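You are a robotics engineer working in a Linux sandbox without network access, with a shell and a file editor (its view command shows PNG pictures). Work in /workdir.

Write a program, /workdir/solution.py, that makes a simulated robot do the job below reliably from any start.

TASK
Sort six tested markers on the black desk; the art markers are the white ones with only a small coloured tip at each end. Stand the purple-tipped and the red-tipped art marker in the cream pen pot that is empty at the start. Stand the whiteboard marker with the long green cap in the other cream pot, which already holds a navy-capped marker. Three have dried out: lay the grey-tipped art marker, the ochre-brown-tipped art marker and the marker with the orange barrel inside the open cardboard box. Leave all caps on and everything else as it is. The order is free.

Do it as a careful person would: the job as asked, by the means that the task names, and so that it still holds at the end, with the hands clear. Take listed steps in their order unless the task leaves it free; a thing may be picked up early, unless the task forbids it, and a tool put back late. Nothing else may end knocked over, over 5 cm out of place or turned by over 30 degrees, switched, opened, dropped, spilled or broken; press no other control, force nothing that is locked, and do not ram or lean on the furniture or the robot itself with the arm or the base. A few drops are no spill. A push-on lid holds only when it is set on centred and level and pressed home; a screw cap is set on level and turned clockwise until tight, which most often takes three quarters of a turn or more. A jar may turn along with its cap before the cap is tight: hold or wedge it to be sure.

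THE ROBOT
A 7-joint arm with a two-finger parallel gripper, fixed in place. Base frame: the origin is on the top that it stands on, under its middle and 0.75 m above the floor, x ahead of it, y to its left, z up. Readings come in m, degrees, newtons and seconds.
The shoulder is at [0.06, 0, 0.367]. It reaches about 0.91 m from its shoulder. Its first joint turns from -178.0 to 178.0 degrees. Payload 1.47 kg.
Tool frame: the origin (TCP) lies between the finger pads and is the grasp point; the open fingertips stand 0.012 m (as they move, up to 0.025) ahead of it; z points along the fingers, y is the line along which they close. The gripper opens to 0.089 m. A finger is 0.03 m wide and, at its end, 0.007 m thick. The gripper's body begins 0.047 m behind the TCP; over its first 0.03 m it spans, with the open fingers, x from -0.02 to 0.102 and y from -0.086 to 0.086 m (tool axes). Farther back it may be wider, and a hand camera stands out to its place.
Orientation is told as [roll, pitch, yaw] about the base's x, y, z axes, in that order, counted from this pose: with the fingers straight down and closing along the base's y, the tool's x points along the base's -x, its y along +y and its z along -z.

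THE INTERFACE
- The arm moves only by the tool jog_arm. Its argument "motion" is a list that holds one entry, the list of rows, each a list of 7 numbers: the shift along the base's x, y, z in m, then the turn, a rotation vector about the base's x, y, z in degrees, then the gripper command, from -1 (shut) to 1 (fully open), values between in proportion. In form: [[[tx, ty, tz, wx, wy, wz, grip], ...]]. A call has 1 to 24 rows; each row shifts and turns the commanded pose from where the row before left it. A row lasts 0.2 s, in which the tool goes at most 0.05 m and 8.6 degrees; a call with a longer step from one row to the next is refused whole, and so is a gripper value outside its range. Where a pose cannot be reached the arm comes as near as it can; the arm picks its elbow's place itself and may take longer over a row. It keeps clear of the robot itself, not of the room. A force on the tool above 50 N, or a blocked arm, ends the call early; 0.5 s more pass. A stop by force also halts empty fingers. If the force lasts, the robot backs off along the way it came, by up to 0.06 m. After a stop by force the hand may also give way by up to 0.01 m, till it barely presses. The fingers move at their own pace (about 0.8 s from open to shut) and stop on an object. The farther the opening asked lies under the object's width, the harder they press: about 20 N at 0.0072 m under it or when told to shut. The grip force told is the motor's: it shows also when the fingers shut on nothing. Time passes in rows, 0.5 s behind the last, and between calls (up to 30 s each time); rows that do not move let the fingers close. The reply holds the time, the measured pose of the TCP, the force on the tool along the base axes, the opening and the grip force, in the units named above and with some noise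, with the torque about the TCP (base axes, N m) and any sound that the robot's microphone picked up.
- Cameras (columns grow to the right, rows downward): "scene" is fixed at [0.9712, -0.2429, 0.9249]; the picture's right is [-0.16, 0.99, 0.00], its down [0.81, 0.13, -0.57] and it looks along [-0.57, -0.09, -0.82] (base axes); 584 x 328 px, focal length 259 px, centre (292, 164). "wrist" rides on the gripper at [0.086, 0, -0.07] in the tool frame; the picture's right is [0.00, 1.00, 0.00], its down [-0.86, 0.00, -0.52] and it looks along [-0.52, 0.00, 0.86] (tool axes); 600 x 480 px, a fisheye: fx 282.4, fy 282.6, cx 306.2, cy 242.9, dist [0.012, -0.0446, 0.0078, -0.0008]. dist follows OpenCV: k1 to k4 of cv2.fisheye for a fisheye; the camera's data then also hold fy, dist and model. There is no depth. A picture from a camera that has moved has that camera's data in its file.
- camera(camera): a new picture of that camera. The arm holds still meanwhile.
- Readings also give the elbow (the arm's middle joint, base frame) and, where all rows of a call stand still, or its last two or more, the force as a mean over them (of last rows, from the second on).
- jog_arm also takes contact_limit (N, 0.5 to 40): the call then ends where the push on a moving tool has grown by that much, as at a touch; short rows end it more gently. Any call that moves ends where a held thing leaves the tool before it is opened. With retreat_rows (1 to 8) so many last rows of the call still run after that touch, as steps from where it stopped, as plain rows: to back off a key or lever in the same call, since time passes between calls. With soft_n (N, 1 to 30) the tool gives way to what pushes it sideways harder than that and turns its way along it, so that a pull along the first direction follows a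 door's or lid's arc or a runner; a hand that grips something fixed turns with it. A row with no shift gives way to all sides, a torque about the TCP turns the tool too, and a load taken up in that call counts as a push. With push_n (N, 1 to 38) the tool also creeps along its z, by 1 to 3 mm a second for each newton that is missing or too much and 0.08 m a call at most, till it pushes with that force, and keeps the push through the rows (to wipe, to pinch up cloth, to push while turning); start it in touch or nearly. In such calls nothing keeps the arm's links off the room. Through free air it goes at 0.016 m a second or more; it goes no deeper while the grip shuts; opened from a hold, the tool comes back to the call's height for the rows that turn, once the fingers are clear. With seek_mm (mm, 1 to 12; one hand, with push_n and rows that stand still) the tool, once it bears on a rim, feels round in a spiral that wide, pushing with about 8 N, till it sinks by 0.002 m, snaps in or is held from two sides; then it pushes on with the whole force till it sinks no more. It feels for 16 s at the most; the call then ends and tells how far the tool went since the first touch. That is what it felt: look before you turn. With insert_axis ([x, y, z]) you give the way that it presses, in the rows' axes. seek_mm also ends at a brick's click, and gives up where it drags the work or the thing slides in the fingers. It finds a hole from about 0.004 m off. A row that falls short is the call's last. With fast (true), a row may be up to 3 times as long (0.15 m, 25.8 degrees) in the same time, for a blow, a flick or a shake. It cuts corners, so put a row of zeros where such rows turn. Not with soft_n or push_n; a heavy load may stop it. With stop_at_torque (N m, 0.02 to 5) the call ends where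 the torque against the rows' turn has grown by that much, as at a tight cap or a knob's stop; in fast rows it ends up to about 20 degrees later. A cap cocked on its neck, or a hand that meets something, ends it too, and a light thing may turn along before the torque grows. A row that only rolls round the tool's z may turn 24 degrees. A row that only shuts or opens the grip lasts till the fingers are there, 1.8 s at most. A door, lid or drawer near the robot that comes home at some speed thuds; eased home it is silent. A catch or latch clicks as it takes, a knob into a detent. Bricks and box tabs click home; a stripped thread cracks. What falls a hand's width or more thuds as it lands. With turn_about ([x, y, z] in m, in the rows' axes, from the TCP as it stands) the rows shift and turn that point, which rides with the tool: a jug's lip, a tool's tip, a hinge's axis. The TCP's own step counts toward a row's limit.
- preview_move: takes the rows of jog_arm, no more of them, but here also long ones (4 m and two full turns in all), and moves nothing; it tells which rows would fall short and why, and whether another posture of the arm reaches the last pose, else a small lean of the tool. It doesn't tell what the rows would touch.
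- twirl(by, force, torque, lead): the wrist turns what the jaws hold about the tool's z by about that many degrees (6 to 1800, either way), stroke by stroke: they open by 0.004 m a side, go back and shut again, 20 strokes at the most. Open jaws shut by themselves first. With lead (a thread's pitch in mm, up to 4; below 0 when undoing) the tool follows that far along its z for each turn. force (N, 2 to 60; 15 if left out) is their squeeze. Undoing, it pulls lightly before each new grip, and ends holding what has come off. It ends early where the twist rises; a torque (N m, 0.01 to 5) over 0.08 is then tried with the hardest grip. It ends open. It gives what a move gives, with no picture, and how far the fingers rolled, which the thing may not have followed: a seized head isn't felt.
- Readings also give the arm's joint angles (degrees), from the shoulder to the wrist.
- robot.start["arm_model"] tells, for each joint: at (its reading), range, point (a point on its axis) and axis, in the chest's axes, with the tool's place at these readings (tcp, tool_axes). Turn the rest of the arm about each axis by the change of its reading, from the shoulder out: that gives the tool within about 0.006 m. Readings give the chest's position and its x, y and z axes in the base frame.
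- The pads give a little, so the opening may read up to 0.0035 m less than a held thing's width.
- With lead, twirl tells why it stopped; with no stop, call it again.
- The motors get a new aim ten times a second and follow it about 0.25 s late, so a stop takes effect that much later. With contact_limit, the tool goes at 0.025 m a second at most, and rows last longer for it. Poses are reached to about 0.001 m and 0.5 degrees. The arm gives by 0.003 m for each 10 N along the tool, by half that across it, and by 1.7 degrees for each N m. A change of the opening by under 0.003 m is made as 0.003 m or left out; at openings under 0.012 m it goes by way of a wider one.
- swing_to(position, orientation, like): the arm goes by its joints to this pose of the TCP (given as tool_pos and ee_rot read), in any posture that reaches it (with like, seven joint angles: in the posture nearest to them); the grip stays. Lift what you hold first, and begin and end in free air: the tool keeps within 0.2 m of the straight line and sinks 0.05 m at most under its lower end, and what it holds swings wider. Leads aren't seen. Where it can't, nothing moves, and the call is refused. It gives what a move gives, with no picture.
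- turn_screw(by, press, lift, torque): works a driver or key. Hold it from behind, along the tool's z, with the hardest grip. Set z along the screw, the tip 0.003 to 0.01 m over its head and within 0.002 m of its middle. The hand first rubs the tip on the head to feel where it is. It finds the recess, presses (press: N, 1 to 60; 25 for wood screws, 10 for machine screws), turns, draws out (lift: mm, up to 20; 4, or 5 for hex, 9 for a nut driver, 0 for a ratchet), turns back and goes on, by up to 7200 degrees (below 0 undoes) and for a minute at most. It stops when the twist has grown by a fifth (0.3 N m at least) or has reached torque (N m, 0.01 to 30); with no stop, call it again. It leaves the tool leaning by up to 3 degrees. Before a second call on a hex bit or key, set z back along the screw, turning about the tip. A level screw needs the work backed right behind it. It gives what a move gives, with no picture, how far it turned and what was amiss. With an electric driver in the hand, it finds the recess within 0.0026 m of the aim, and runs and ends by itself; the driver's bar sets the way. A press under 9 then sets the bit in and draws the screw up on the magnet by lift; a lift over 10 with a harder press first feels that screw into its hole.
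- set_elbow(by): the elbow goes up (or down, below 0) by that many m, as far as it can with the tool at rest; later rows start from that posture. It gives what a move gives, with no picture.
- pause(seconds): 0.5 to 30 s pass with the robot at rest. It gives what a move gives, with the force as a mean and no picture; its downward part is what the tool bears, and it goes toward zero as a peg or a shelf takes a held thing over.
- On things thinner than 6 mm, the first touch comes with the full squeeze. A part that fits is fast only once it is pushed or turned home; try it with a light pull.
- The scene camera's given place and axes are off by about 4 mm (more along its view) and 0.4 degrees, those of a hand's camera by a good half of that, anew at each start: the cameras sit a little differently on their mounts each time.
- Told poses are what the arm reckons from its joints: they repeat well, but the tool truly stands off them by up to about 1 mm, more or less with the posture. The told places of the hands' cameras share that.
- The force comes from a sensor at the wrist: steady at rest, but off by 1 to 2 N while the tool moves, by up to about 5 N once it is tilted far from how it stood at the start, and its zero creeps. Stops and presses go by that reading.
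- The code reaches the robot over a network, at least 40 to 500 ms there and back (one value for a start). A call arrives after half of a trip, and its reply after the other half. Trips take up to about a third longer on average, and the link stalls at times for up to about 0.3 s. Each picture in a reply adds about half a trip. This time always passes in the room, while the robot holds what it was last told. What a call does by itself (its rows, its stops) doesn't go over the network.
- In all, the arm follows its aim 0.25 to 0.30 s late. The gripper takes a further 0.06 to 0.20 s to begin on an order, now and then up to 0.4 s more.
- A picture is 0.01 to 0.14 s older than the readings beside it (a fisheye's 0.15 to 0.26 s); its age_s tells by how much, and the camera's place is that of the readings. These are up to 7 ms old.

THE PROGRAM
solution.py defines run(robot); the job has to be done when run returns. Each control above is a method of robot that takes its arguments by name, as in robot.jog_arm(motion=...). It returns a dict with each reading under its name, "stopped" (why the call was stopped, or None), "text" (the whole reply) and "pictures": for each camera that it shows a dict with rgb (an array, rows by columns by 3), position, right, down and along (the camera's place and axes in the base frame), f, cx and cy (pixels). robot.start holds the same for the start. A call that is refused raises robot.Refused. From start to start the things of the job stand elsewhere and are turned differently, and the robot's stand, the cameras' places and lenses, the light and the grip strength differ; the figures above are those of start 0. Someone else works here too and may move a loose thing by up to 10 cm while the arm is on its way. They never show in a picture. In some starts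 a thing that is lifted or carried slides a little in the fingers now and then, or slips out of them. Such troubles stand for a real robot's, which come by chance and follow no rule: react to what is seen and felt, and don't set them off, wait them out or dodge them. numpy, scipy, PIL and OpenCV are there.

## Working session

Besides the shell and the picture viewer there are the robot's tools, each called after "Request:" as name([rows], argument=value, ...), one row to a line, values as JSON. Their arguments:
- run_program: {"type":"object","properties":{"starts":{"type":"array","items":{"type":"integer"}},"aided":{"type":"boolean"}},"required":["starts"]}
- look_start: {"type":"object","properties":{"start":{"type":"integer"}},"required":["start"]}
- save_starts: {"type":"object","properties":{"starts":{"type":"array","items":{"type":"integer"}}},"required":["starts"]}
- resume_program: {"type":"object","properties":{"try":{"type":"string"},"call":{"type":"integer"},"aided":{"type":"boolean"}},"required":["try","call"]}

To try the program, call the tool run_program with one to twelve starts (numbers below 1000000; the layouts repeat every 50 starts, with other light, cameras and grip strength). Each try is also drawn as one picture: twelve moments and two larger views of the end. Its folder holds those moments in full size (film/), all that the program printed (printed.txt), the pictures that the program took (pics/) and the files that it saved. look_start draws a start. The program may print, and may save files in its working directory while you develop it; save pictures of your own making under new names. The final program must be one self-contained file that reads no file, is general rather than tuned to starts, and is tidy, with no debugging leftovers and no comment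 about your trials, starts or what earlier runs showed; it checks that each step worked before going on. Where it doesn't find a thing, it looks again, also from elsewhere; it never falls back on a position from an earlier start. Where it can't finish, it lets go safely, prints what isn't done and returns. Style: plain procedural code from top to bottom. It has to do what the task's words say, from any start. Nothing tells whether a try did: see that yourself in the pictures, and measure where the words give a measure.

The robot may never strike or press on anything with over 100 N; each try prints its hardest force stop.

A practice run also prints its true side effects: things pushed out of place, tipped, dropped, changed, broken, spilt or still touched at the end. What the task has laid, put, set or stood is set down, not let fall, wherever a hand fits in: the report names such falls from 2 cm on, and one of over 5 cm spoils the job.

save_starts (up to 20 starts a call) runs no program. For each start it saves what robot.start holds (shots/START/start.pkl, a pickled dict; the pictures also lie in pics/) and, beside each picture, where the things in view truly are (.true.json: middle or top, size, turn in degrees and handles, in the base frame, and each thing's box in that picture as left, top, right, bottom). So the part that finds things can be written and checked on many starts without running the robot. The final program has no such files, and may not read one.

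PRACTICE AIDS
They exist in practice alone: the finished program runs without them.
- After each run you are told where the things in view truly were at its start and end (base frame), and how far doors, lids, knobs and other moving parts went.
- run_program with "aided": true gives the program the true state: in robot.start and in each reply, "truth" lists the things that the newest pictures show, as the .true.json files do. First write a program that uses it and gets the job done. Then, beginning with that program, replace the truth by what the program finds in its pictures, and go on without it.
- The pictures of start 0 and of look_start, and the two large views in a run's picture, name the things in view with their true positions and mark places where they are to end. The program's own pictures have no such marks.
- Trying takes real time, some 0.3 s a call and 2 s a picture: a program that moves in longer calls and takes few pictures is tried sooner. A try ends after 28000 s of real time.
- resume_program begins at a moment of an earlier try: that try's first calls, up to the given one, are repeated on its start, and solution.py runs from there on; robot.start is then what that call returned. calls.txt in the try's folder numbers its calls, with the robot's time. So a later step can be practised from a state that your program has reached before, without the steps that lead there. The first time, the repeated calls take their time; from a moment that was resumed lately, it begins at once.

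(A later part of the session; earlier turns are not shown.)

View /workdir/runs/023_start1028/film.png

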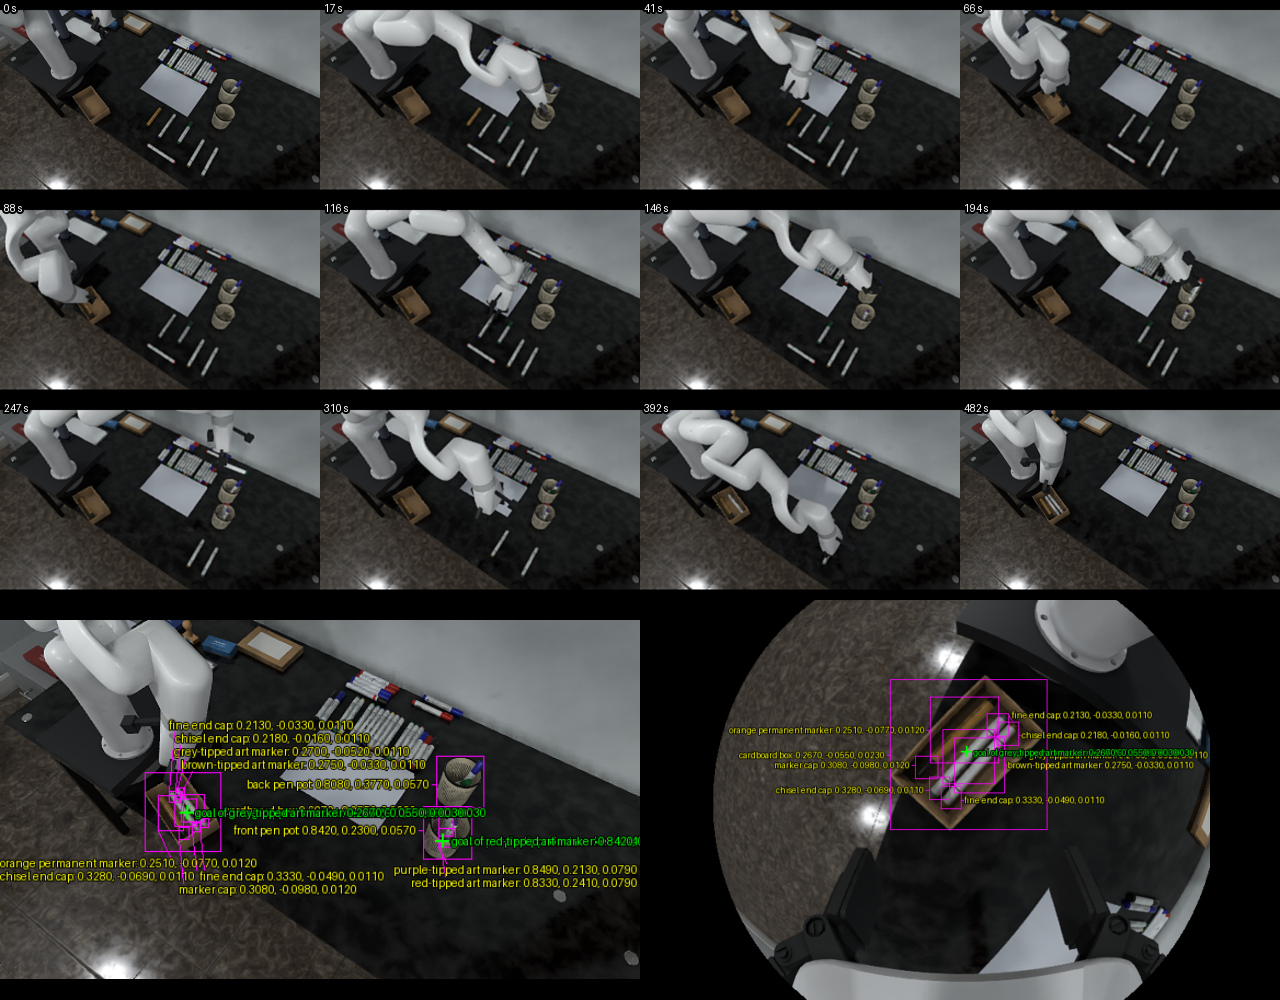

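```bash
cd /workdir; python - <<'E'
from PIL import Image, ImageDraw
ids=['182','235','246','251','256','259','262','265','269']
M=Image.new('RGB',(420*3,336*3))
for i,k in enumerate(ids):
    im=Image.open(f'runs/023_start1028/pics/{k}_wrist.png').convert('RGB').crop((96,40,516,376))
    ImageDraw.Draw(im).text((3,3),k,fill=(255,255,0))
    M.paste(im,((i%3)*420,(i//3)*336))
M.save('view/s1028.png')
E
for d in runs/023_* runs/024_*; do echo "$d $(ls $d/pics/*_wrist.png | wc -l) wrist pics, $(wc -l < $d/calls.txt) calls"; done
```

```text
runs/023_start1002 41 wrist pics, 239 calls
runs/023_start1008 40 wrist pics, 237 calls
runs/023_start1009 41 wrist pics, 247 calls
runs/023_start1010 39 wrist pics, 222 calls
runs/023_start1015 41 wrist pics, 247 calls
runs/023_start1018 41 wrist pics, 237 calls
runs/023_start1023 41 wrist pics, 249 calls
runs/023_start1025 41 wrist pics, 234 calls
runs/023_start1028 46 wrist pics, 253 calls
runs/023_start1039 36 wrist pics, 204 calls
runs/024_start40 38 wrist pics, 211 calls
runs/024_start41 40 wrist pics, 232 calls
runs/024_start42 41 wrist pics, 234 calls
runs/024_start43 40 wrist pics, 224 calls
runs/024_start44 39 wrist pics, 218 calls
runs/024_start45 39 wrist pics, 218 calls
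runs/024_start46 41 wrist pics, 232 calls
runs/024_start47 41 wrist pics, 231 calls
runs/024_start48 41 wrist pics, 240 calls
runs/024_start49 39 wrist pics, 229 calls
```

View /workdir/view/s1028.png

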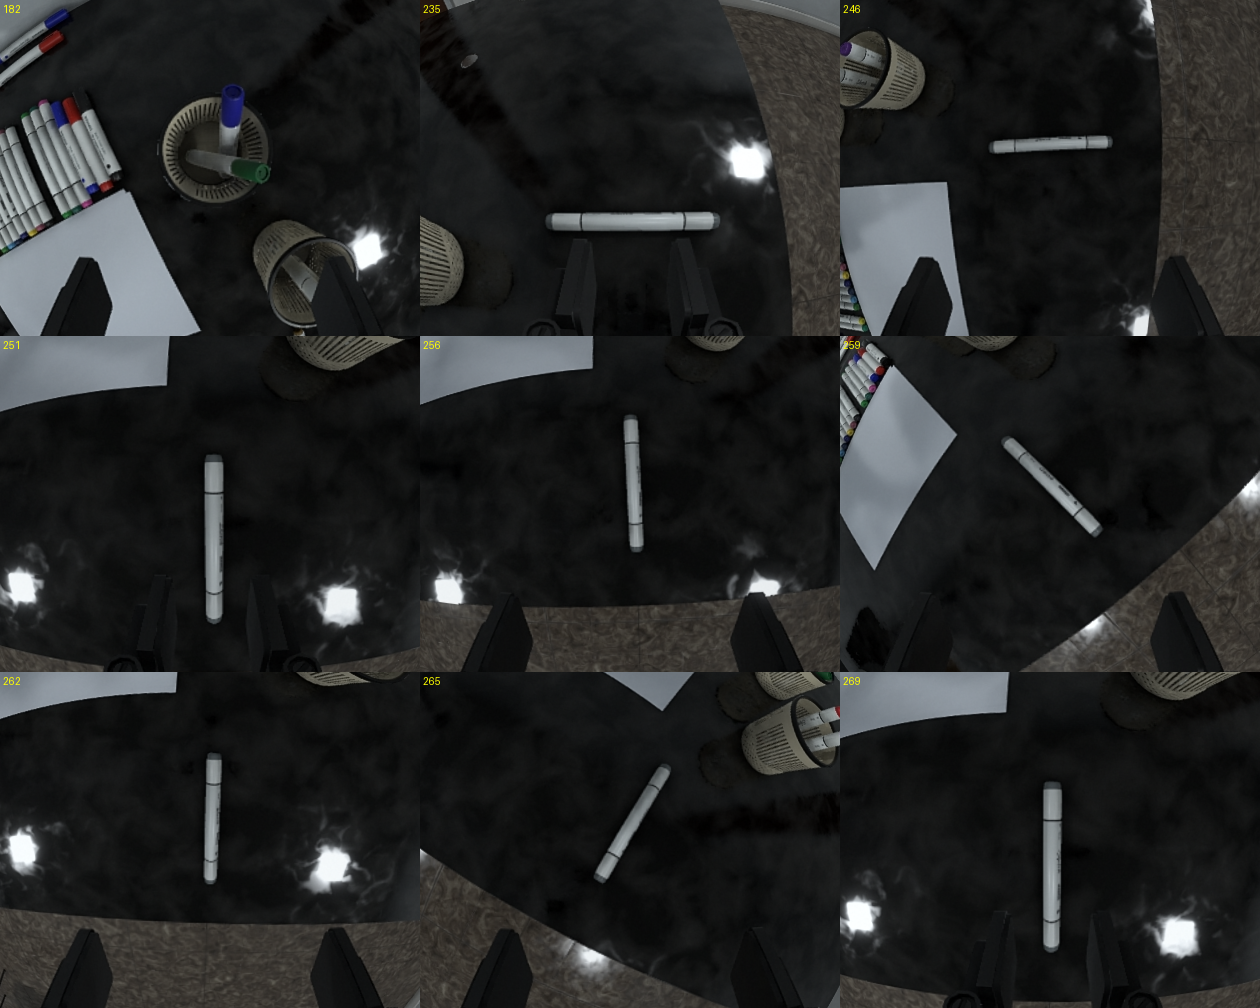

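```bash
cd /workdir; grep -n "^def \|^[A-Z_]* = " solution.py
```

```text
14:GOALS = {'purple': 'empty pot', 'red': 'empty pot', 'green': 'navy pot',
16:POTS = ('empty pot', 'navy pot')
17:CONTAINERS = ('box', *POTS)
22:ART = {'length': 0.151, 'radius': 0.0073, 'barrel': 'white', 'body': (0.006, 0.145),
24:MARKERS = {
41:DESK = np.zeros(3)
42:RANDOM = np.random.default_rng(0)
47:def dot(a, b):
51:def norm(v):
55:def unit(v):
59:def vector(x, y, z):
63:def level(yaw):
68:def ramp(x, zero, one):
72:def frame(first, second):
78:def carried(position, axes, points):
83:def shortfall(room, wanted):
89:def search(cost, low, high, count=400, rounds=10, seeds=None):
104:def polish(score, poses, spans):
116:def white_of(picture):
126:def hue_of(rgb):
131:def make_view(picture, white, balls=()):
154:def without_paper(view):
161:def pixels_of(view, points):
174:def sample(view, key, points):
181:def seen_mean(values, share=0.6):
187:def pixel_size(view, points):
191:def edge_step(view, key, points, outward, wide):
201:def pot_score(view, places):
227:def box_points(poses, local):
234:def box_score(view, poses):
248:def marker_score(view, name, ends):
264:def tip_colours(view, name, ends):
273:def hue_match(name, hues):
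281:def tip_score(view, name, ends):
295:def solitude(view, name, ends):
305:def round_about(view, points, toward, radius):
312:def standing_score(view, name, foot, top):
326:def on_floor(floor, x, y):
331:def floor_under(name, ends):
338:def lying(name, poses, floor):
346:def turned_round(name, ends):
352:def bars_in(view, key, middle, span, floor, count):
377:def places_showing(view, key, middle, span, height, share):
385:def best_fits(score, poses, spans, count, apart):
402:def pots_in(view, middle, span):
407:def boxes_in(view, middle, span):
413:def barrels_in(view, name, middle, span, floor):
430:def in_box(name, ends, box):
437:def marker_in(view, name, middle, span, floor, box):
444:def propped_in(views, name, middle):
465:def boxed_in(view, name, box):
478:def held_in(view, name, position, axes, expected):
502:def cap_in_front(view, ends):
516:def standing_in(view, name, pot):
537:SHOULDER = np.array([0.06, 0.0, 0.367])
539:LOWEST_JOINTS = np.radians([-175, -116, -175, 0, -175, -80, -175])
540:HIGHEST_JOINTS = np.radians([175, 118, 175, 176, 175, 125, 175])
541:WRIST_SWIVELS = np.radians([0, 3, -3, 7, -7, 12, -12, 20, -20, 32, -32, 48, -48, 70, -70, 95, -95,
549:FINGER_BALLS = np.array([[0.0035, 0.0035, 0.0035], [0.009, 0.0035, 0.0035], [0.017, 0.007, 0.007],
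552:HAND_BALLS = np.array([[0, y, z, r] for y in (-0.028, 0, 0.028)
558:def chain_of(joints):
568:def angle_about(axis, start, end):
572:def joints_for(position, axes):
608:def arm_balls(joints, opening):
619:def marker_balls(name, ends):
625:def outside(*excesses):
630:def distance_to(name, place, points):
643:def room_for(world, centres, radii, ignore=None):
655:def middle_of(place):
660:def crowding(job, centres, radii, margin, floor=0.0, ignore=None):
672:def fence_round(points):
678:def beyond_fence(job, points):
685:FEASIBLE = 14.0
687:LONGEST_SWING = np.radians([40, 40, 40, 40, 70, 70, 90])
690:def present_joints(job):
694:def travel_cost(job, joints):
704:def stroke_cost(job, position, axes, lift, opening, floor, ignore):
714:def grip_pose(name, ends, grips):
729:def grip_bounds(name, goal):
736:def grip_cost(job, name, goal, ends, grips):
743:def rest_bounds(goal, half):
752:def rest_pose(job, name, goal, in_hand, settings):
776:def floor_of(goal):
780:def release_opening(name):
784:def rest_cost(job, name, goal, in_hand, settings):
800:def plan_rest(job, name, goal):
807:def plan_grip(job, name, goal):
827:def rake_pose(name, ends, tilt, pull):
839:def plan_rake(job, name):
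856:def plan_look(job, target, distance, slant, like):
882:def plan_path(job, goal):
906:def tool_pose(job):
911:def has_reached(job, position, axes):
916:def take_reading(job, reading):
927:def jog(job, step, count=1, **options):
934:def move(job, position, axes, **options):
942:def open_to(job, opening):
948:def shut_on(job, name):
957:def swing(job, joints, halvings=2):
970:def travel(job, position, axes):
976:def picture_of(job, camera):
981:def view_past_hand(job, picture):
990:def look_at(job, target, distance, attempt=0, like=None):
1001:def contents_of(job, goal):
1005:def update_fence(job):
1009:def containers_in(job, view, goal, middle, span):
1017:def has_stayed(job, view, goal):
1024:def note_container(job, view, goal, least=0.0):
1041:def note_marker(job, view, name, middle, span, least, moved=np.inf):
1055:def note_markers(job, view, names, middle, span, least):
1062:def note_held(job, picture):
1067:def note_cap(job, picture):
1075:def note_contents(job, view, goal, names):
1091:def look_into(job, goal, attempt, like=None, newcomers=()):
1108:def check_inside(job, name, goal):
1113:def guess_containers(job, goals, refuted):
1127:def find_containers(job):
1154:def find_markers(job, names, places):
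1164:def survey_places(job):
1175:def find_nearby(job, name):
1189:def find_again(job, name):
1199:def hover_over(job, name, position, axes):
1213:def rake_in(job, name):
1232:def pick_up(job, name, way, grip):
1255:def resting_pose(job, goal, settings):
1259:def still_in_line(job, goal, settings, planned, goal_in_view):
1271:def lower_onto(job, goal, settings):
1293:def put_down(job, goal):
1313:def put_back(job):
1325:def sort_marker(job, name):
1341:def next_marker(job):
1351:def run(robot):
```

```bash
cd /workdir; sed -n 1,470p solution.py
```

```text
"""Sort six markers on a desk into two pen pots and a cardboard box.

Things are found by fitting their known shapes to the camera pictures. Grips, set-down poses and
paths are searched with a model of the arm and the hand. Lengths are in metres and angles in
radians, in the base frame unless a name says otherwise. The desk top is the plane z = 0.
"""
import cv2
import numpy as np
from scipy.optimize import linear_sum_assignment
from scipy.spatial.transform import Rotation

# ---------------------------------------------------------------- the things of the job

GOALS = {'purple': 'empty pot', 'red': 'empty pot', 'green': 'navy pot',
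         'grey': 'box', 'brown': 'box', 'orange': 'box'}
POTS = ('empty pot', 'navy pot')
CONTAINERS = ('box', *POTS)

# A marker is kept as its two ends, the capped one last. 'body' is the stretch of the barrel and
# 'tips' are the coloured stretches, measured from the first end; 'hue' is the colour of the tips,
# or None for black.
ART = {'length': 0.151, 'radius': 0.0073, 'barrel': 'white', 'body': (0.006, 0.145),
       'tips': ((0.001, 0.004), (0.147, 0.150))}
MARKERS = {
    'purple': dict(ART, hue=(0.25, -0.50)),
    'red': dict(ART, hue=(1.05, 0.00)),
    'brown': dict(ART, hue=(0.25, 0.40)),
    'grey': dict(ART, hue=(0.00, 0.00)),
    'green': {'length': 0.132, 'radius': 0.008, 'barrel': 'white', 'body': (0.008, 0.098),
              'tips': ((0.002, 0.006), (0.103, 0.112), (0.118, 0.128)), 'hue': (-0.68, 0.50)},
    'orange': {'length': 0.147, 'radius': 0.008, 'barrel': 'orange', 'body': (0.008, 0.117),
               'tips': ((0.003, 0.004), (0.124, 0.128), (0.134, 0.140)), 'hue': None},
    'navy': {'length': 0.142, 'radius': 0.0085, 'barrel': 'white', 'body': (0.008, 0.105),
             'tips': ((0.002, 0.006), (0.110, 0.120), (0.126, 0.138)), 'hue': (0.00, -1.10)},
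}

POT_HEIGHT, POT_FLOOR, POT_TOP_RADIUS, POT_FOOT_RADIUS = 0.113, 0.004, 0.0435, 0.0385
BOX_HALF, BOX_HEIGHT, BOX_FLOOR, BOX_WALL = np.array([0.0875, 0.0525]), 0.045, 0.003, 0.003

UP, Y_AXIS = np.array([0.0, 0.0, 1.0]), np.array([0.0, 1.0, 0.0])
DESK = np.zeros(3)
RANDOM = np.random.default_rng(0)


# ---------------------------------------------------------------- small helpers

def dot(a, b):
    return np.einsum('...i,...i->...', a, b)


def norm(v):
    return np.sqrt(dot(v, v))


def unit(v):
    return v / (norm(v)[..., None] + 1e-12)


def vector(x, y, z):
    return np.stack(np.broadcast_arrays(x, y, z), -1)


def level(yaw):
    """The horizontal unit vector with this heading."""
    return vector(np.cos(yaw), np.sin(yaw), 0.0)


def ramp(x, zero, one):
    return np.clip((x - zero) / (one - zero), 0, 1)


def frame(first, second):
    """Orthonormal axes (as columns) that keep the first direction and come closest to the second."""
    third = unit(np.cross(first, second))
    return np.stack(np.broadcast_arrays(first, np.cross(third, first), third), -1)


def carried(position, axes, points):
    """Points given in the tool frame, in the base frame."""
    return position[..., None, :] + points @ np.swapaxes(axes, -1, -2)


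def shortfall(room, wanted):
    """A cost that is 0 with the wanted room to spare, 1 with half of it and 16 with none."""
    lack = 2 * np.maximum(1 - room / wanted, 0)
    return np.minimum(lack ** 4, 32 * lack)


def search(cost, low, high, count=400, rounds=10, seeds=None):
    """Minimise a vectorised cost within bounds by resampling ever closer round the best guesses."""
    low, high = np.asarray(low, float), np.asarray(high, float)
    guesses = RANDOM.uniform(low, high, (2 * count, len(low)))
    if seeds is not None:
        guesses = np.vstack([np.clip(seeds, low, high), guesses])
    costs = cost(guesses)
    for spread in np.geomspace(0.15, 0.008, rounds):
        best = np.argsort(costs)[:max(count // 20, 4)]
        steps = RANDOM.normal(size=(count, len(low))) * RANDOM.uniform(0.2, 1, (count, 1))
        fresh = np.clip(guesses[RANDOM.choice(best, count)] + spread * (high - low) * steps, low, high)
        guesses, costs = np.vstack([guesses[best], fresh]), np.concatenate([costs[best], cost(fresh)])
    return guesses[np.argmin(costs)], costs.min()


def polish(score, poses, spans):
    """Improve many poses at once, one coordinate after the other, in ever finer steps."""
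    for share in (1, 0.4, 0.15, 0.05):
        for step in share * np.diag(spans)[np.nonzero(spans)]:
            guesses = poses[:, None] + np.linspace(-1, 1, 11)[:, None] * step
            scores = score(guesses.reshape(-1, len(spans))).reshape(len(poses), -1)
            poses = guesses[np.arange(len(poses)), scores.argmax(1)]
    return poses, scores.max(1)


# ---------------------------------------------------------------- pictures

def white_of(picture):
    """The colour that white things have in this camera."""
    pixels = picture['rgb'].reshape(-1, 3).astype(float)
    least, most = pixels.min(1), pixels.max(1)
    neutral = (most < 250) & (most - least < 0.25 * most)
    bright = np.percentile(least[neutral], 97)
    white = np.median(pixels[neutral & (least > 0.75 * bright)], 0)
    return white * bright / white.mean()


def hue_of(rgb):
    """Red over green and green over blue, relative to the brightness."""
    return -np.diff(rgb, axis=-1) / (rgb.mean(-1, keepdims=True) + 0.05)


def make_view(picture, white, balls=()):
    """A picture with one map per material; glare and what the hand or these balls hide are NaN."""
    raw = picture['rgb']
    rgb = cv2.GaussianBlur(raw.astype(np.float32), (0, 0), 0.6) / white.astype(np.float32)
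    hue = hue_of(cv2.GaussianBlur(rgb, (0, 0), 0.8))
    glare = cv2.morphologyEx((raw.min(2) > 240).astype(np.uint8), cv2.MORPH_OPEN, np.ones((4, 4)))
    blind = cv2.dilate(glare, np.ones((5, 5)))
    for centre, radius in balls:
        pixel = np.rint(pixels_of(picture, centre)).astype(int).tolist()
        cv2.circle(blind, pixel, int(radius / pixel_size(picture, centre)), 1, -1)
    blind = blind > 0
    if 'dist' in picture:
        rows, columns = np.indices(blind.shape)
        blind |= (rows > 418) | (np.hypot(columns - picture['cx'], rows - picture['cy']) > 295)
    rgb[blind] = np.nan
    light, red, yellow = rgb.mean(2), hue[..., 0], hue[..., 1]
    cream = ramp(yellow, 0.03, 0.08) * ramp(yellow, 0.30, 0.22) * ramp(red, 0.17, 0.11) * ramp(red, -0.03, 0.02)
    card = ramp(yellow, 0.13, 0.22) * ramp(red, 0.12, 0.20) * ramp(red, 0.60, 0.45)
    return dict(picture, rgb=rgb, light=light, yellow=yellow, white=np.minimum(rgb.min(2), 1.1),
                orange=np.clip(rgb[..., 0] - 1.6 * rgb[..., 2], 0, 1) * ramp(yellow, 0.1, 0.3) * 2,
                cream=cream * ramp(light, 0.15, 0.45), card=card * ramp(light, 0.07, 0.18))


def without_paper(view):
    """The view with broad or tinted white taken out, so that a barrel shows on paper by its shaded flanks."""
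    size = int(0.035 * view['f'] / view['position'][2]) | 1
    sheet = cv2.morphologyEx(np.nan_to_num(view['white'], nan=1.1), cv2.MORPH_OPEN, np.ones((size, size)))
    return dict(view, white=(view['white'] - sheet) * (1 + 2 * sheet) * ramp(view['yellow'], 0.35, 0.2))


def pixels_of(view, points):
    """Where points lie in the picture, as columns and rows."""
    rays = points - view['position']
    x, y, z = rays @ view['right'], rays @ view['down'], rays @ view['along']
    if 'dist' in view:
        off = np.hypot(x, y) + 1e-9
        angle = np.minimum(np.arctan2(off, z), 1.3)
        scale = angle * np.polyval([*view['dist'][::-1], 1], angle ** 2) / off
    else:
        scale = 1 / np.maximum(z, 0.01)
    return view['cx'] + view['f'] * x * scale, view['cy'] + view.get('fy', view['f']) * y * scale


def sample(view, key, points):
    """The values of a map where the points appear."""
    columns, rows = (c.reshape(len(points), -1).astype(np.float32) for c in pixels_of(view, points))
    values = cv2.remap(view[key], columns, rows, cv2.INTER_LINEAR, borderValue=(np.nan,) * 4)
    return values.reshape(points.shape[:-1] + view[key].shape[2:])


def seen_mean(values, share=0.6):
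    """The mean of each candidate's visible samples, lowered when less than that share is visible."""
    values = values.reshape(len(values), -1)
    return np.nansum(values, 1) / np.maximum(np.isfinite(values).sum(1), share * values.shape[1])


def pixel_size(view, points):
    return norm(points - view['position']) / view['f']


def edge_step(view, key, points, outward, wide):
    """How much a map falls across an outline, taken both closely and more widely."""
    near = 1.2 * pixel_size(view, points)[..., None]
    steps = [sample(view, key, points - d * outward) - sample(view, key, points + d * outward)
             for d in (near, np.maximum(wide, 1.5 * near))]
    return (steps[0] + steps[1]) / 2


# ---------------------------------------------------------------- how well a shape fits a view

def pot_score(view, places):
    """How well a pot fits at these places: cream inside its dark rim, and cream up to its outline."""
    foot = vector(places[:, 0], places[:, 1], 0.0)[:, None]
    outward = level(np.arange(24) * np.pi / 12)
    rim = foot + POT_TOP_RADIUS * outward + (POT_HEIGHT - 0.003) * UP
    across = unit(np.cross(np.cross(UP, outward), rim - view['position']))
    across *= np.sign(dot(across, outward))[..., None]
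    inside = rim - (0.004 + 1.2 * pixel_size(view, rim))[..., None] * across
    darker = 1 - sample(view, 'light', rim) / (sample(view, 'light', inside) + 0.03)
    ring = seen_mean(ramp(darker, 0, 0.7) * ramp(sample(view, 'cream', inside), 0.05, 0.5), 0.5)

    to_camera = view['position'] - foot
    facing = np.arctan2(to_camera[..., 1], to_camera[..., 0])
    taper = (POT_TOP_RADIUS - POT_FOOT_RADIUS) / POT_HEIGHT
    limb = np.arccos(np.minimum((POT_FOOT_RADIUS + taper * view['position'][2]) / (norm(to_camera[..., :2]) + 1e-6), 1))
    steps = np.linspace(-1, 1, 14)
    front, sides, back = 0.8 * limb * steps[::2], limb * np.sign(steps), np.pi + (np.pi - limb) * steps
    outward = level(facing + np.hstack([front, sides, back]))
    heights = np.hstack([np.full(7, 0.002), 0.1 * np.abs(steps), np.full(14, POT_HEIGHT - 0.004)])
    wall = foot + (POT_FOOT_RADIUS + taper * heights[:, None]) * outward + heights[:, None] * UP
    edges = edge_step(view, 'cream', wall, outward, 0.006)
    side_shown = ramp(limb[:, 0], 0.5, 1.1)
    outline = (side_shown * seen_mean(edges[:, :21], 0.4) + 0.7 * seen_mean(edges[:, 21:], 0.4)) / (side_shown + 0.7)
    return np.sqrt(np.maximum(outline, 0) * (0.1 + 0.9 * ring))


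def box_points(poses, local):
    """Points given in the box's own frame, for each pose (x, y, yaw)."""
    long, across = level(poses[:, 2])[:, None], level(poses[:, 2] + np.pi / 2)[:, None]
    middle = vector(poses[:, 0], poses[:, 1], 0.0)[:, None]
    return middle + local[..., :1] * long + local[..., 1:2] * across + local[..., 2:] * UP


def box_score(view, poses):
    """Cardboard inside the outline of the box and none outside."""
    long, short = np.linspace(-0.85, 0.85, 7), np.linspace(-0.75, 0.75, 5)
    local = np.vstack([vector(long, side, 0.0) for side in (-1, 1)] + [vector(side, short, 0.0) for side in (-1, 1)])
    foot = box_points(poses, local * [*BOX_HALF, 0])
    outward = box_points(poses * [0, 0, 1], np.trunc(local))
    from_outside = dot(view['position'] - foot, outward) > 0
    outline = foot + np.where(from_outside, 0, BOX_HEIGHT)[..., None] * UP
    edges = seen_mean(edge_step(view, 'card', outline, outward, 0.005), 0.5)
    beyond = seen_mean(np.hstack([sample(view, 'card', outline + off * outward) for off in (0.01, 0.018)]), 0.3)
    filled = seen_mean(sample(view, 'card', box_points(poses, local * [0.05, 0.02, 0] + BOX_HEIGHT * UP)), 0.3)
    return (edges - beyond) * ramp(filled, 0.02, 0.15)


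def marker_score(view, name, ends):
    """How well a marker's barrel fits between these ends: its flanks and where it stops."""
    kind = MARKERS[name]
    key, radius, (first, last) = kind['barrel'], kind['radius'], kind['body']
    along = unit(ends[:, 1] - ends[:, 0])[:, None]
    axis = ends[:, :1] + np.append(np.linspace(first + 0.004, last - 0.004, 12), [first, last])[:, None] * along
    side = unit(np.cross(along, axis - view['position']))
    barrel = sample(view, key, axis[:, :12])
    scale = np.maximum(seen_mean(barrel, 0.3), 0.3)[:, None] / 2
    flanks = [edge_step(view, key, axis[:, :12] + 0.9 * radius * s, s, 0.003) for s in (side[:, :12], -side[:, :12])]
    skin = axis[:, 12:] + radius * np.cross(along, side[:, 12:])
    stops = edge_step(view, key, skin, along * [[-1], [1]], 0.004)
    outline = 0.65 * seen_mean(np.tanh(np.hstack(flanks) / scale)) + 0.35 * seen_mean(np.tanh(stops / scale), 0.7)
    return seen_mean(ramp(barrel, 0.15, 0.35)) * outline


def tip_colours(view, name, ends):
    """The colours found at three places on each coloured stretch of a marker."""
    kind = MARKERS[name]
    along = unit(ends[:, 1] - ends[:, 0])[:, None]
    axis = ends[:, :1] + np.concatenate([np.linspace(*stretch, 3) for stretch in kind['tips']])[:, None] * along
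    facing = np.cross(along, unit(np.cross(along, axis - view['position'])))
    return sample(view, 'rgb', axis + 0.5 * kind['radius'] * facing).reshape(len(ends), -1, 3, 3)


def hue_match(name, hues):
    """How far hues are those of a marker's tips, from 0 to 1. Blur may have paled them."""
    wanted = np.array(MARKERS[name]['hue'])
    if not wanted.any():
        return ramp(norm(hues), 0.20, 0.11)
    return ramp(norm(hues) / norm(wanted), 0.2, 0.5) * ramp(dot(unit(hues), unit(wanted)), 0.80, 0.93)


def tip_score(view, name, ends):
    """How well the colour of a marker's tips is found at these ends. Grey must be neither black nor white."""
    colours = tip_colours(view, name, ends)
    if MARKERS[name]['hue'] is None:
        return seen_mean(ramp(colours.mean(-1).min(2), 0.45, 0.25), 0.7)
    hues = hue_of(colours)
    match = hue_match(name, np.take_along_axis(hues, np.nan_to_num(norm(hues)).argmax(2)[..., None, None], 2))[..., 0]
    if name == 'grey':
        barrel = seen_mean(sample(view, 'light', np.linspace(ends[:, 0], ends[:, 1], 12, axis=1)[:, 1:-1]), 0.3)
        shades = colours.mean(-1) / (barrel[:, None, None] + 0.01)
        match *= ramp(shades.max(2), 0.2, 0.33) * ramp(shades.mean(2), 0.97, 0.8)
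    return seen_mean(match, 0.7)


def solitude(view, name, ends):
    """Whether markers lie by themselves (1) or in a close row with others like them (0)."""
    key = MARKERS[name]['barrel']
    axis = ends[:, :1] + np.linspace(0.25, 0.75, 4)[:, None] * (ends[:, 1:] - ends[:, :1])
    aside = np.linspace(0.012, 0.045, 12)[:, None, None] * np.cross(UP, unit(ends[:, 1] - ends[:, 0]))[:, None, None]
    own = np.maximum(seen_mean(sample(view, key, axis)), 0.5)[:, None, None]
    taken = [seen_mean(ramp(sample(view, key, axis[:, None] + side) / own, 0.3, 0.7), 0.3) for side in (aside, -aside)]
    return ramp(np.minimum(*taken), 0.45, 0.25) * ramp(np.maximum(*taken), 1.2, 0.45)


def round_about(view, points, toward, radius):
    """Five points on the half circle round each point that faces this way in the picture."""
    axes = frame(unit(points - view['position']), toward + 0.001 * view['right'])
    turns = np.linspace(-1.5, 1.5, 5)[:, None]
    return points + radius * (np.cos(turns) * axes[..., 1] + np.sin(turns) * axes[..., 2])


def standing_score(view, name, foot, top):
    """How well a marker fits in a pot, seen from above: a coloured top, and a barrel paler than the pot."""
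    radius, along = MARKERS[name]['radius'], unit(top - foot)[:, None]
    head = top[:, None] - 0.002 * along
    arcs = [round_about(view, head, along, size * radius) for size in (-0.55, 0.55, 1.4)]
    on, over, beyond = (seen_mean(hue_match(name, hue_of(sample(view, 'rgb', arc)))) for arc in arcs)
    axis = foot[:, None] + np.linspace(0.008, 0.095, 10)[:, None] * along
    side = unit(np.cross(along + 0.001 * view['right'], axis - view['position']))
    flanks = seen_mean(np.hstack([edge_step(view, 'pale', axis + radius * s, s, 0.004) for s in (side, -side)]))
    past_foot = seen_mean(sample(view, 'pale', round_about(view, foot[:, None], -along, 1.4 * radius)))
    barrel = 0.4 * flanks + 0.35 * seen_mean(sample(view, 'pale', axis)) + 0.25 * (1 - past_foot)
    return ((on + over) / 2 - 0.6 * beyond) * (0.4 + 0.6 * barrel)


def on_floor(floor, x, y):
    """Points on a plane, which is given by its slopes along x and y and its height at the origin."""
    return vector(x, y, floor[0] * x + floor[1] * y + floor[2])


def floor_under(name, ends):
    """The plane on which a marker lies."""
    run_xy, rise = ends[1, :2] - ends[0, :2], ends[1, 2] - ends[0, 2]
    slopes = run_xy * rise / dot(run_xy, run_xy)
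    return np.append(slopes, ends[0, 2] - MARKERS[name]['radius'] - dot(slopes, ends[0, :2]))


def lying(name, poses, floor):
    """The ends of a marker that lies on a plane at each pose: x, y, heading and a shift along it."""
    x, y, heading, shift = poses.T
    along = unit(on_floor(floor * [1, 1, 0], np.cos(heading), np.sin(heading)))
    stations = shift[:, None] + np.array([-0.5, 0.5]) * MARKERS[name]['length']
    return on_floor(floor, x, y)[:, None] + MARKERS[name]['radius'] * UP + stations[..., None] * along[:, None]


def turned_round(name, ends):
    """The ends that a marker would have with its barrel in the same place but its cap on the other side."""
    barrel_middle = ends[0] + np.mean(MARKERS[name]['body']) * unit(ends[1] - ends[0])
    return 2 * barrel_middle - ends


def bars_in(view, key, middle, span, floor, count):
    """Poses (x, y, yaw) of the clearest marker-wide bars of a map that lie on a plane."""
    step = 0.002
    ticks = np.arange(-span, span, step)
    top = np.nan_to_num(sample(view, key, on_floor(floor, middle[0] + ticks, middle[1] + ticks[:, None]) + 0.008 * UP))
    size, centre = top.shape, ((len(ticks) - 1) / 2,) * 2
    yaws, strengths = np.arange(0, np.pi, np.pi / 36), []
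    for yaw in yaws:
        turn = cv2.getRotationMatrix2D(centre, np.degrees(yaw), 1)
        lines = cv2.blur(cv2.warpAffine(top, turn, size), (45, 1))
        core, gaps = cv2.blur(lines, (1, 3)), cv2.erode(lines, np.ones((4, 1)))
        bar = core - np.maximum(np.roll(gaps, 5, 0), np.roll(gaps, -5, 0))
        strengths.append(cv2.warpAffine(bar, turn, size, flags=cv2.WARP_INVERSE_MAP | cv2.INTER_LINEAR))
    strength, heading, bars = np.max(strengths, 0), yaws[np.argmax(strengths, 0)], []
    while not bars or len(bars) < count and strength.max() > 0.05:
        row, column = np.unravel_index(strength.argmax(), size)
        yaw = heading[row, column]
        bars.append([middle[0] + ticks[column], middle[1] + ticks[row], yaw])
        reach = np.array([np.cos(yaw), np.sin(yaw)]) * 0.06 / step
        cv2.line(strength, *(np.rint([column, row] + s * reach).astype(int).tolist() for s in (-1, 1)), 0, 7)
    return bars


# ---------------------------------------------------------------- finding things in a view

def places_showing(view, key, middle, span, height, share):
    """The points of a grid on the desk above which this map is strong enough."""
    grid = middle[:2] + np.mgrid[-span:span:0.008, -span:span:0.008].reshape(2, -1).T
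    spiral = np.linspace(0.015, 0.038, 8)[:, None] * level(2.4 * np.arange(8))
    probes = vector(grid[:, 0], grid[:, 1], height)[:, None] + spiral
    return grid[np.concatenate([seen_mean(sample(view, key, part), 0.3) for part in np.array_split(probes, 4)]) > share]


def best_fits(score, poses, spans, count, apart):
    """The best few of these poses, each polished and with its score, the best first."""
    if not len(poses):
        return []
    scores = np.concatenate([score(part) for part in np.array_split(poses, len(poses) // 4000 + 1)])
    seeds = []
    for _ in range(count):
        near = norm(poses[:, :2] - poses[scores.argmax(), :2]) < apart
        seeds.extend(poses[near][np.argsort(-scores[near])[:8]])
        scores[near] = -1
    fits = []
    for pose, value in sorted(zip(*polish(score, np.array(seeds), spans)), key=lambda fit: -fit[1]):
        if all(norm(pose[:2] - other[:2]) > apart for other, _ in fits):
            fits.append((pose, value))
    return fits


def pots_in(view, middle, span):
    places = places_showing(view, 'cream', middle, span, 0.1, 0.15)
    return best_fits(lambda guesses: pot_score(view, guesses), places, [0.01, 0.01], 5, 0.08)


def boxes_in(view, middle, span):
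    places = places_showing(view, 'card', middle, span, 0.04, 0.1)
    poses = np.vstack([np.c_[places, np.full(len(places), yaw)] for yaw in np.arange(18) * np.pi / 18])
    return best_fits(lambda guesses: box_score(view, guesses), poses, [0.01, 0.01, 0.12], 3, 0.1)


def barrels_in(view, name, middle, span, floor):
    """The ends and scores of barrels like this marker's that lie round about the middle, the best first."""
    bars = bars_in(view, MARKERS[name]['barrel'], middle, span, floor, int(200 * span))

    def score(poses):
        return marker_score(view, name, lying(name, poses, floor))

    shifts = np.arange(-0.06, 0.061, 0.003)
    seeds = np.array([[[x, y, yaw + half, shift] for shift in shifts] for x, y, yaw in bars for half in (0, np.pi)])
    scores = score(seeds.reshape(-1, 4)).reshape(len(seeds), -1)
    seeds = seeds[np.arange(len(seeds)), scores.argmax(1)]
    promise = scores.max(1) * (0.5 + solitude(view, name, lying(name, seeds, floor)))
    poses, scores = polish(score, seeds[np.argsort(-promise)[:24]], [0.003, 0.003, 0.06, 0.005])
    order = np.argsort(-scores)
    return lying(name, poses[order], floor), scores[order]


def in_box(name, ends, box):
    """Whether markers lie down in the box, judged by their barrels."""
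    barrel = ends[..., :1, :] + np.array(MARKERS[name]['body'])[:, None] * unit(ends[..., 1:, :] - ends[..., :1, :])
    local = (barrel - middle_of(box)) @ frame(level(box[2]), UP)
    return (np.abs(local) < [BOX_HALF[0] - 0.003, 0.75 * BOX_HEIGHT, BOX_HALF[1] + 0.002]).all((-2, -1))


def marker_in(view, name, middle, span, floor, box):
    """The ends of the best match for a loose marker round about the middle, and its score."""
    ends, scores = barrels_in(view, name, middle, span, floor)
    scores = scores * tip_score(view, name, ends) * solitude(view, name, ends) * ~in_box(name, ends, box)
    return ends[scores.argmax()], scores.max()


def propped_in(views, name, middle):
    """The ends of a marker that may rest on a rim or on another marker, fitted to several views, and its score."""
    eye = views[0]['position']

    def ends_for(guesses):
        apparent = lying(name, guesses[:, :4], DESK)
        ends = apparent + (eye - apparent) * np.abs(guesses[:, 4:, None]) / eye[2]
        return ends.mean(1, keepdims=True) + unit(ends - ends[:, ::-1]) * MARKERS[name]['length'] / 2

    def score(guesses):
        ends = ends_for(guesses)
        fits = [marker_score(view, name, ends) * tip_score(view, name, ends) for view in views]
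        return np.mean(fits, 0) * solitude(views[0], name, ends)

    rest = np.mgrid[0:4:np.pi, -0.05:0.051:0.005, 0:0.071:0.01, 0:0.071:0.01].reshape(4, -1).T
    bars = bars_in(views[0], MARKERS[name]['barrel'], middle, 0.18, DESK, 12)
    guesses = np.vstack([np.c_[np.full((len(rest), 2), (x, y)), rest + [yaw, 0, 0, 0]] for x, y, yaw in bars])
    best, value = best_fits(score, guesses, [0.003, 0.003, 0.06, 0.005, 0.008, 0.008], 3, 0.01)[0]
    return ends_for(best[None])[0], value


def boxed_in(view, name, box):
    """The ends of each barrel like this marker's that lies flat in the box.

    Its shadow spoils the tips' colours, and a barrel that touches another shows less clearly.
    """
    found = []
```

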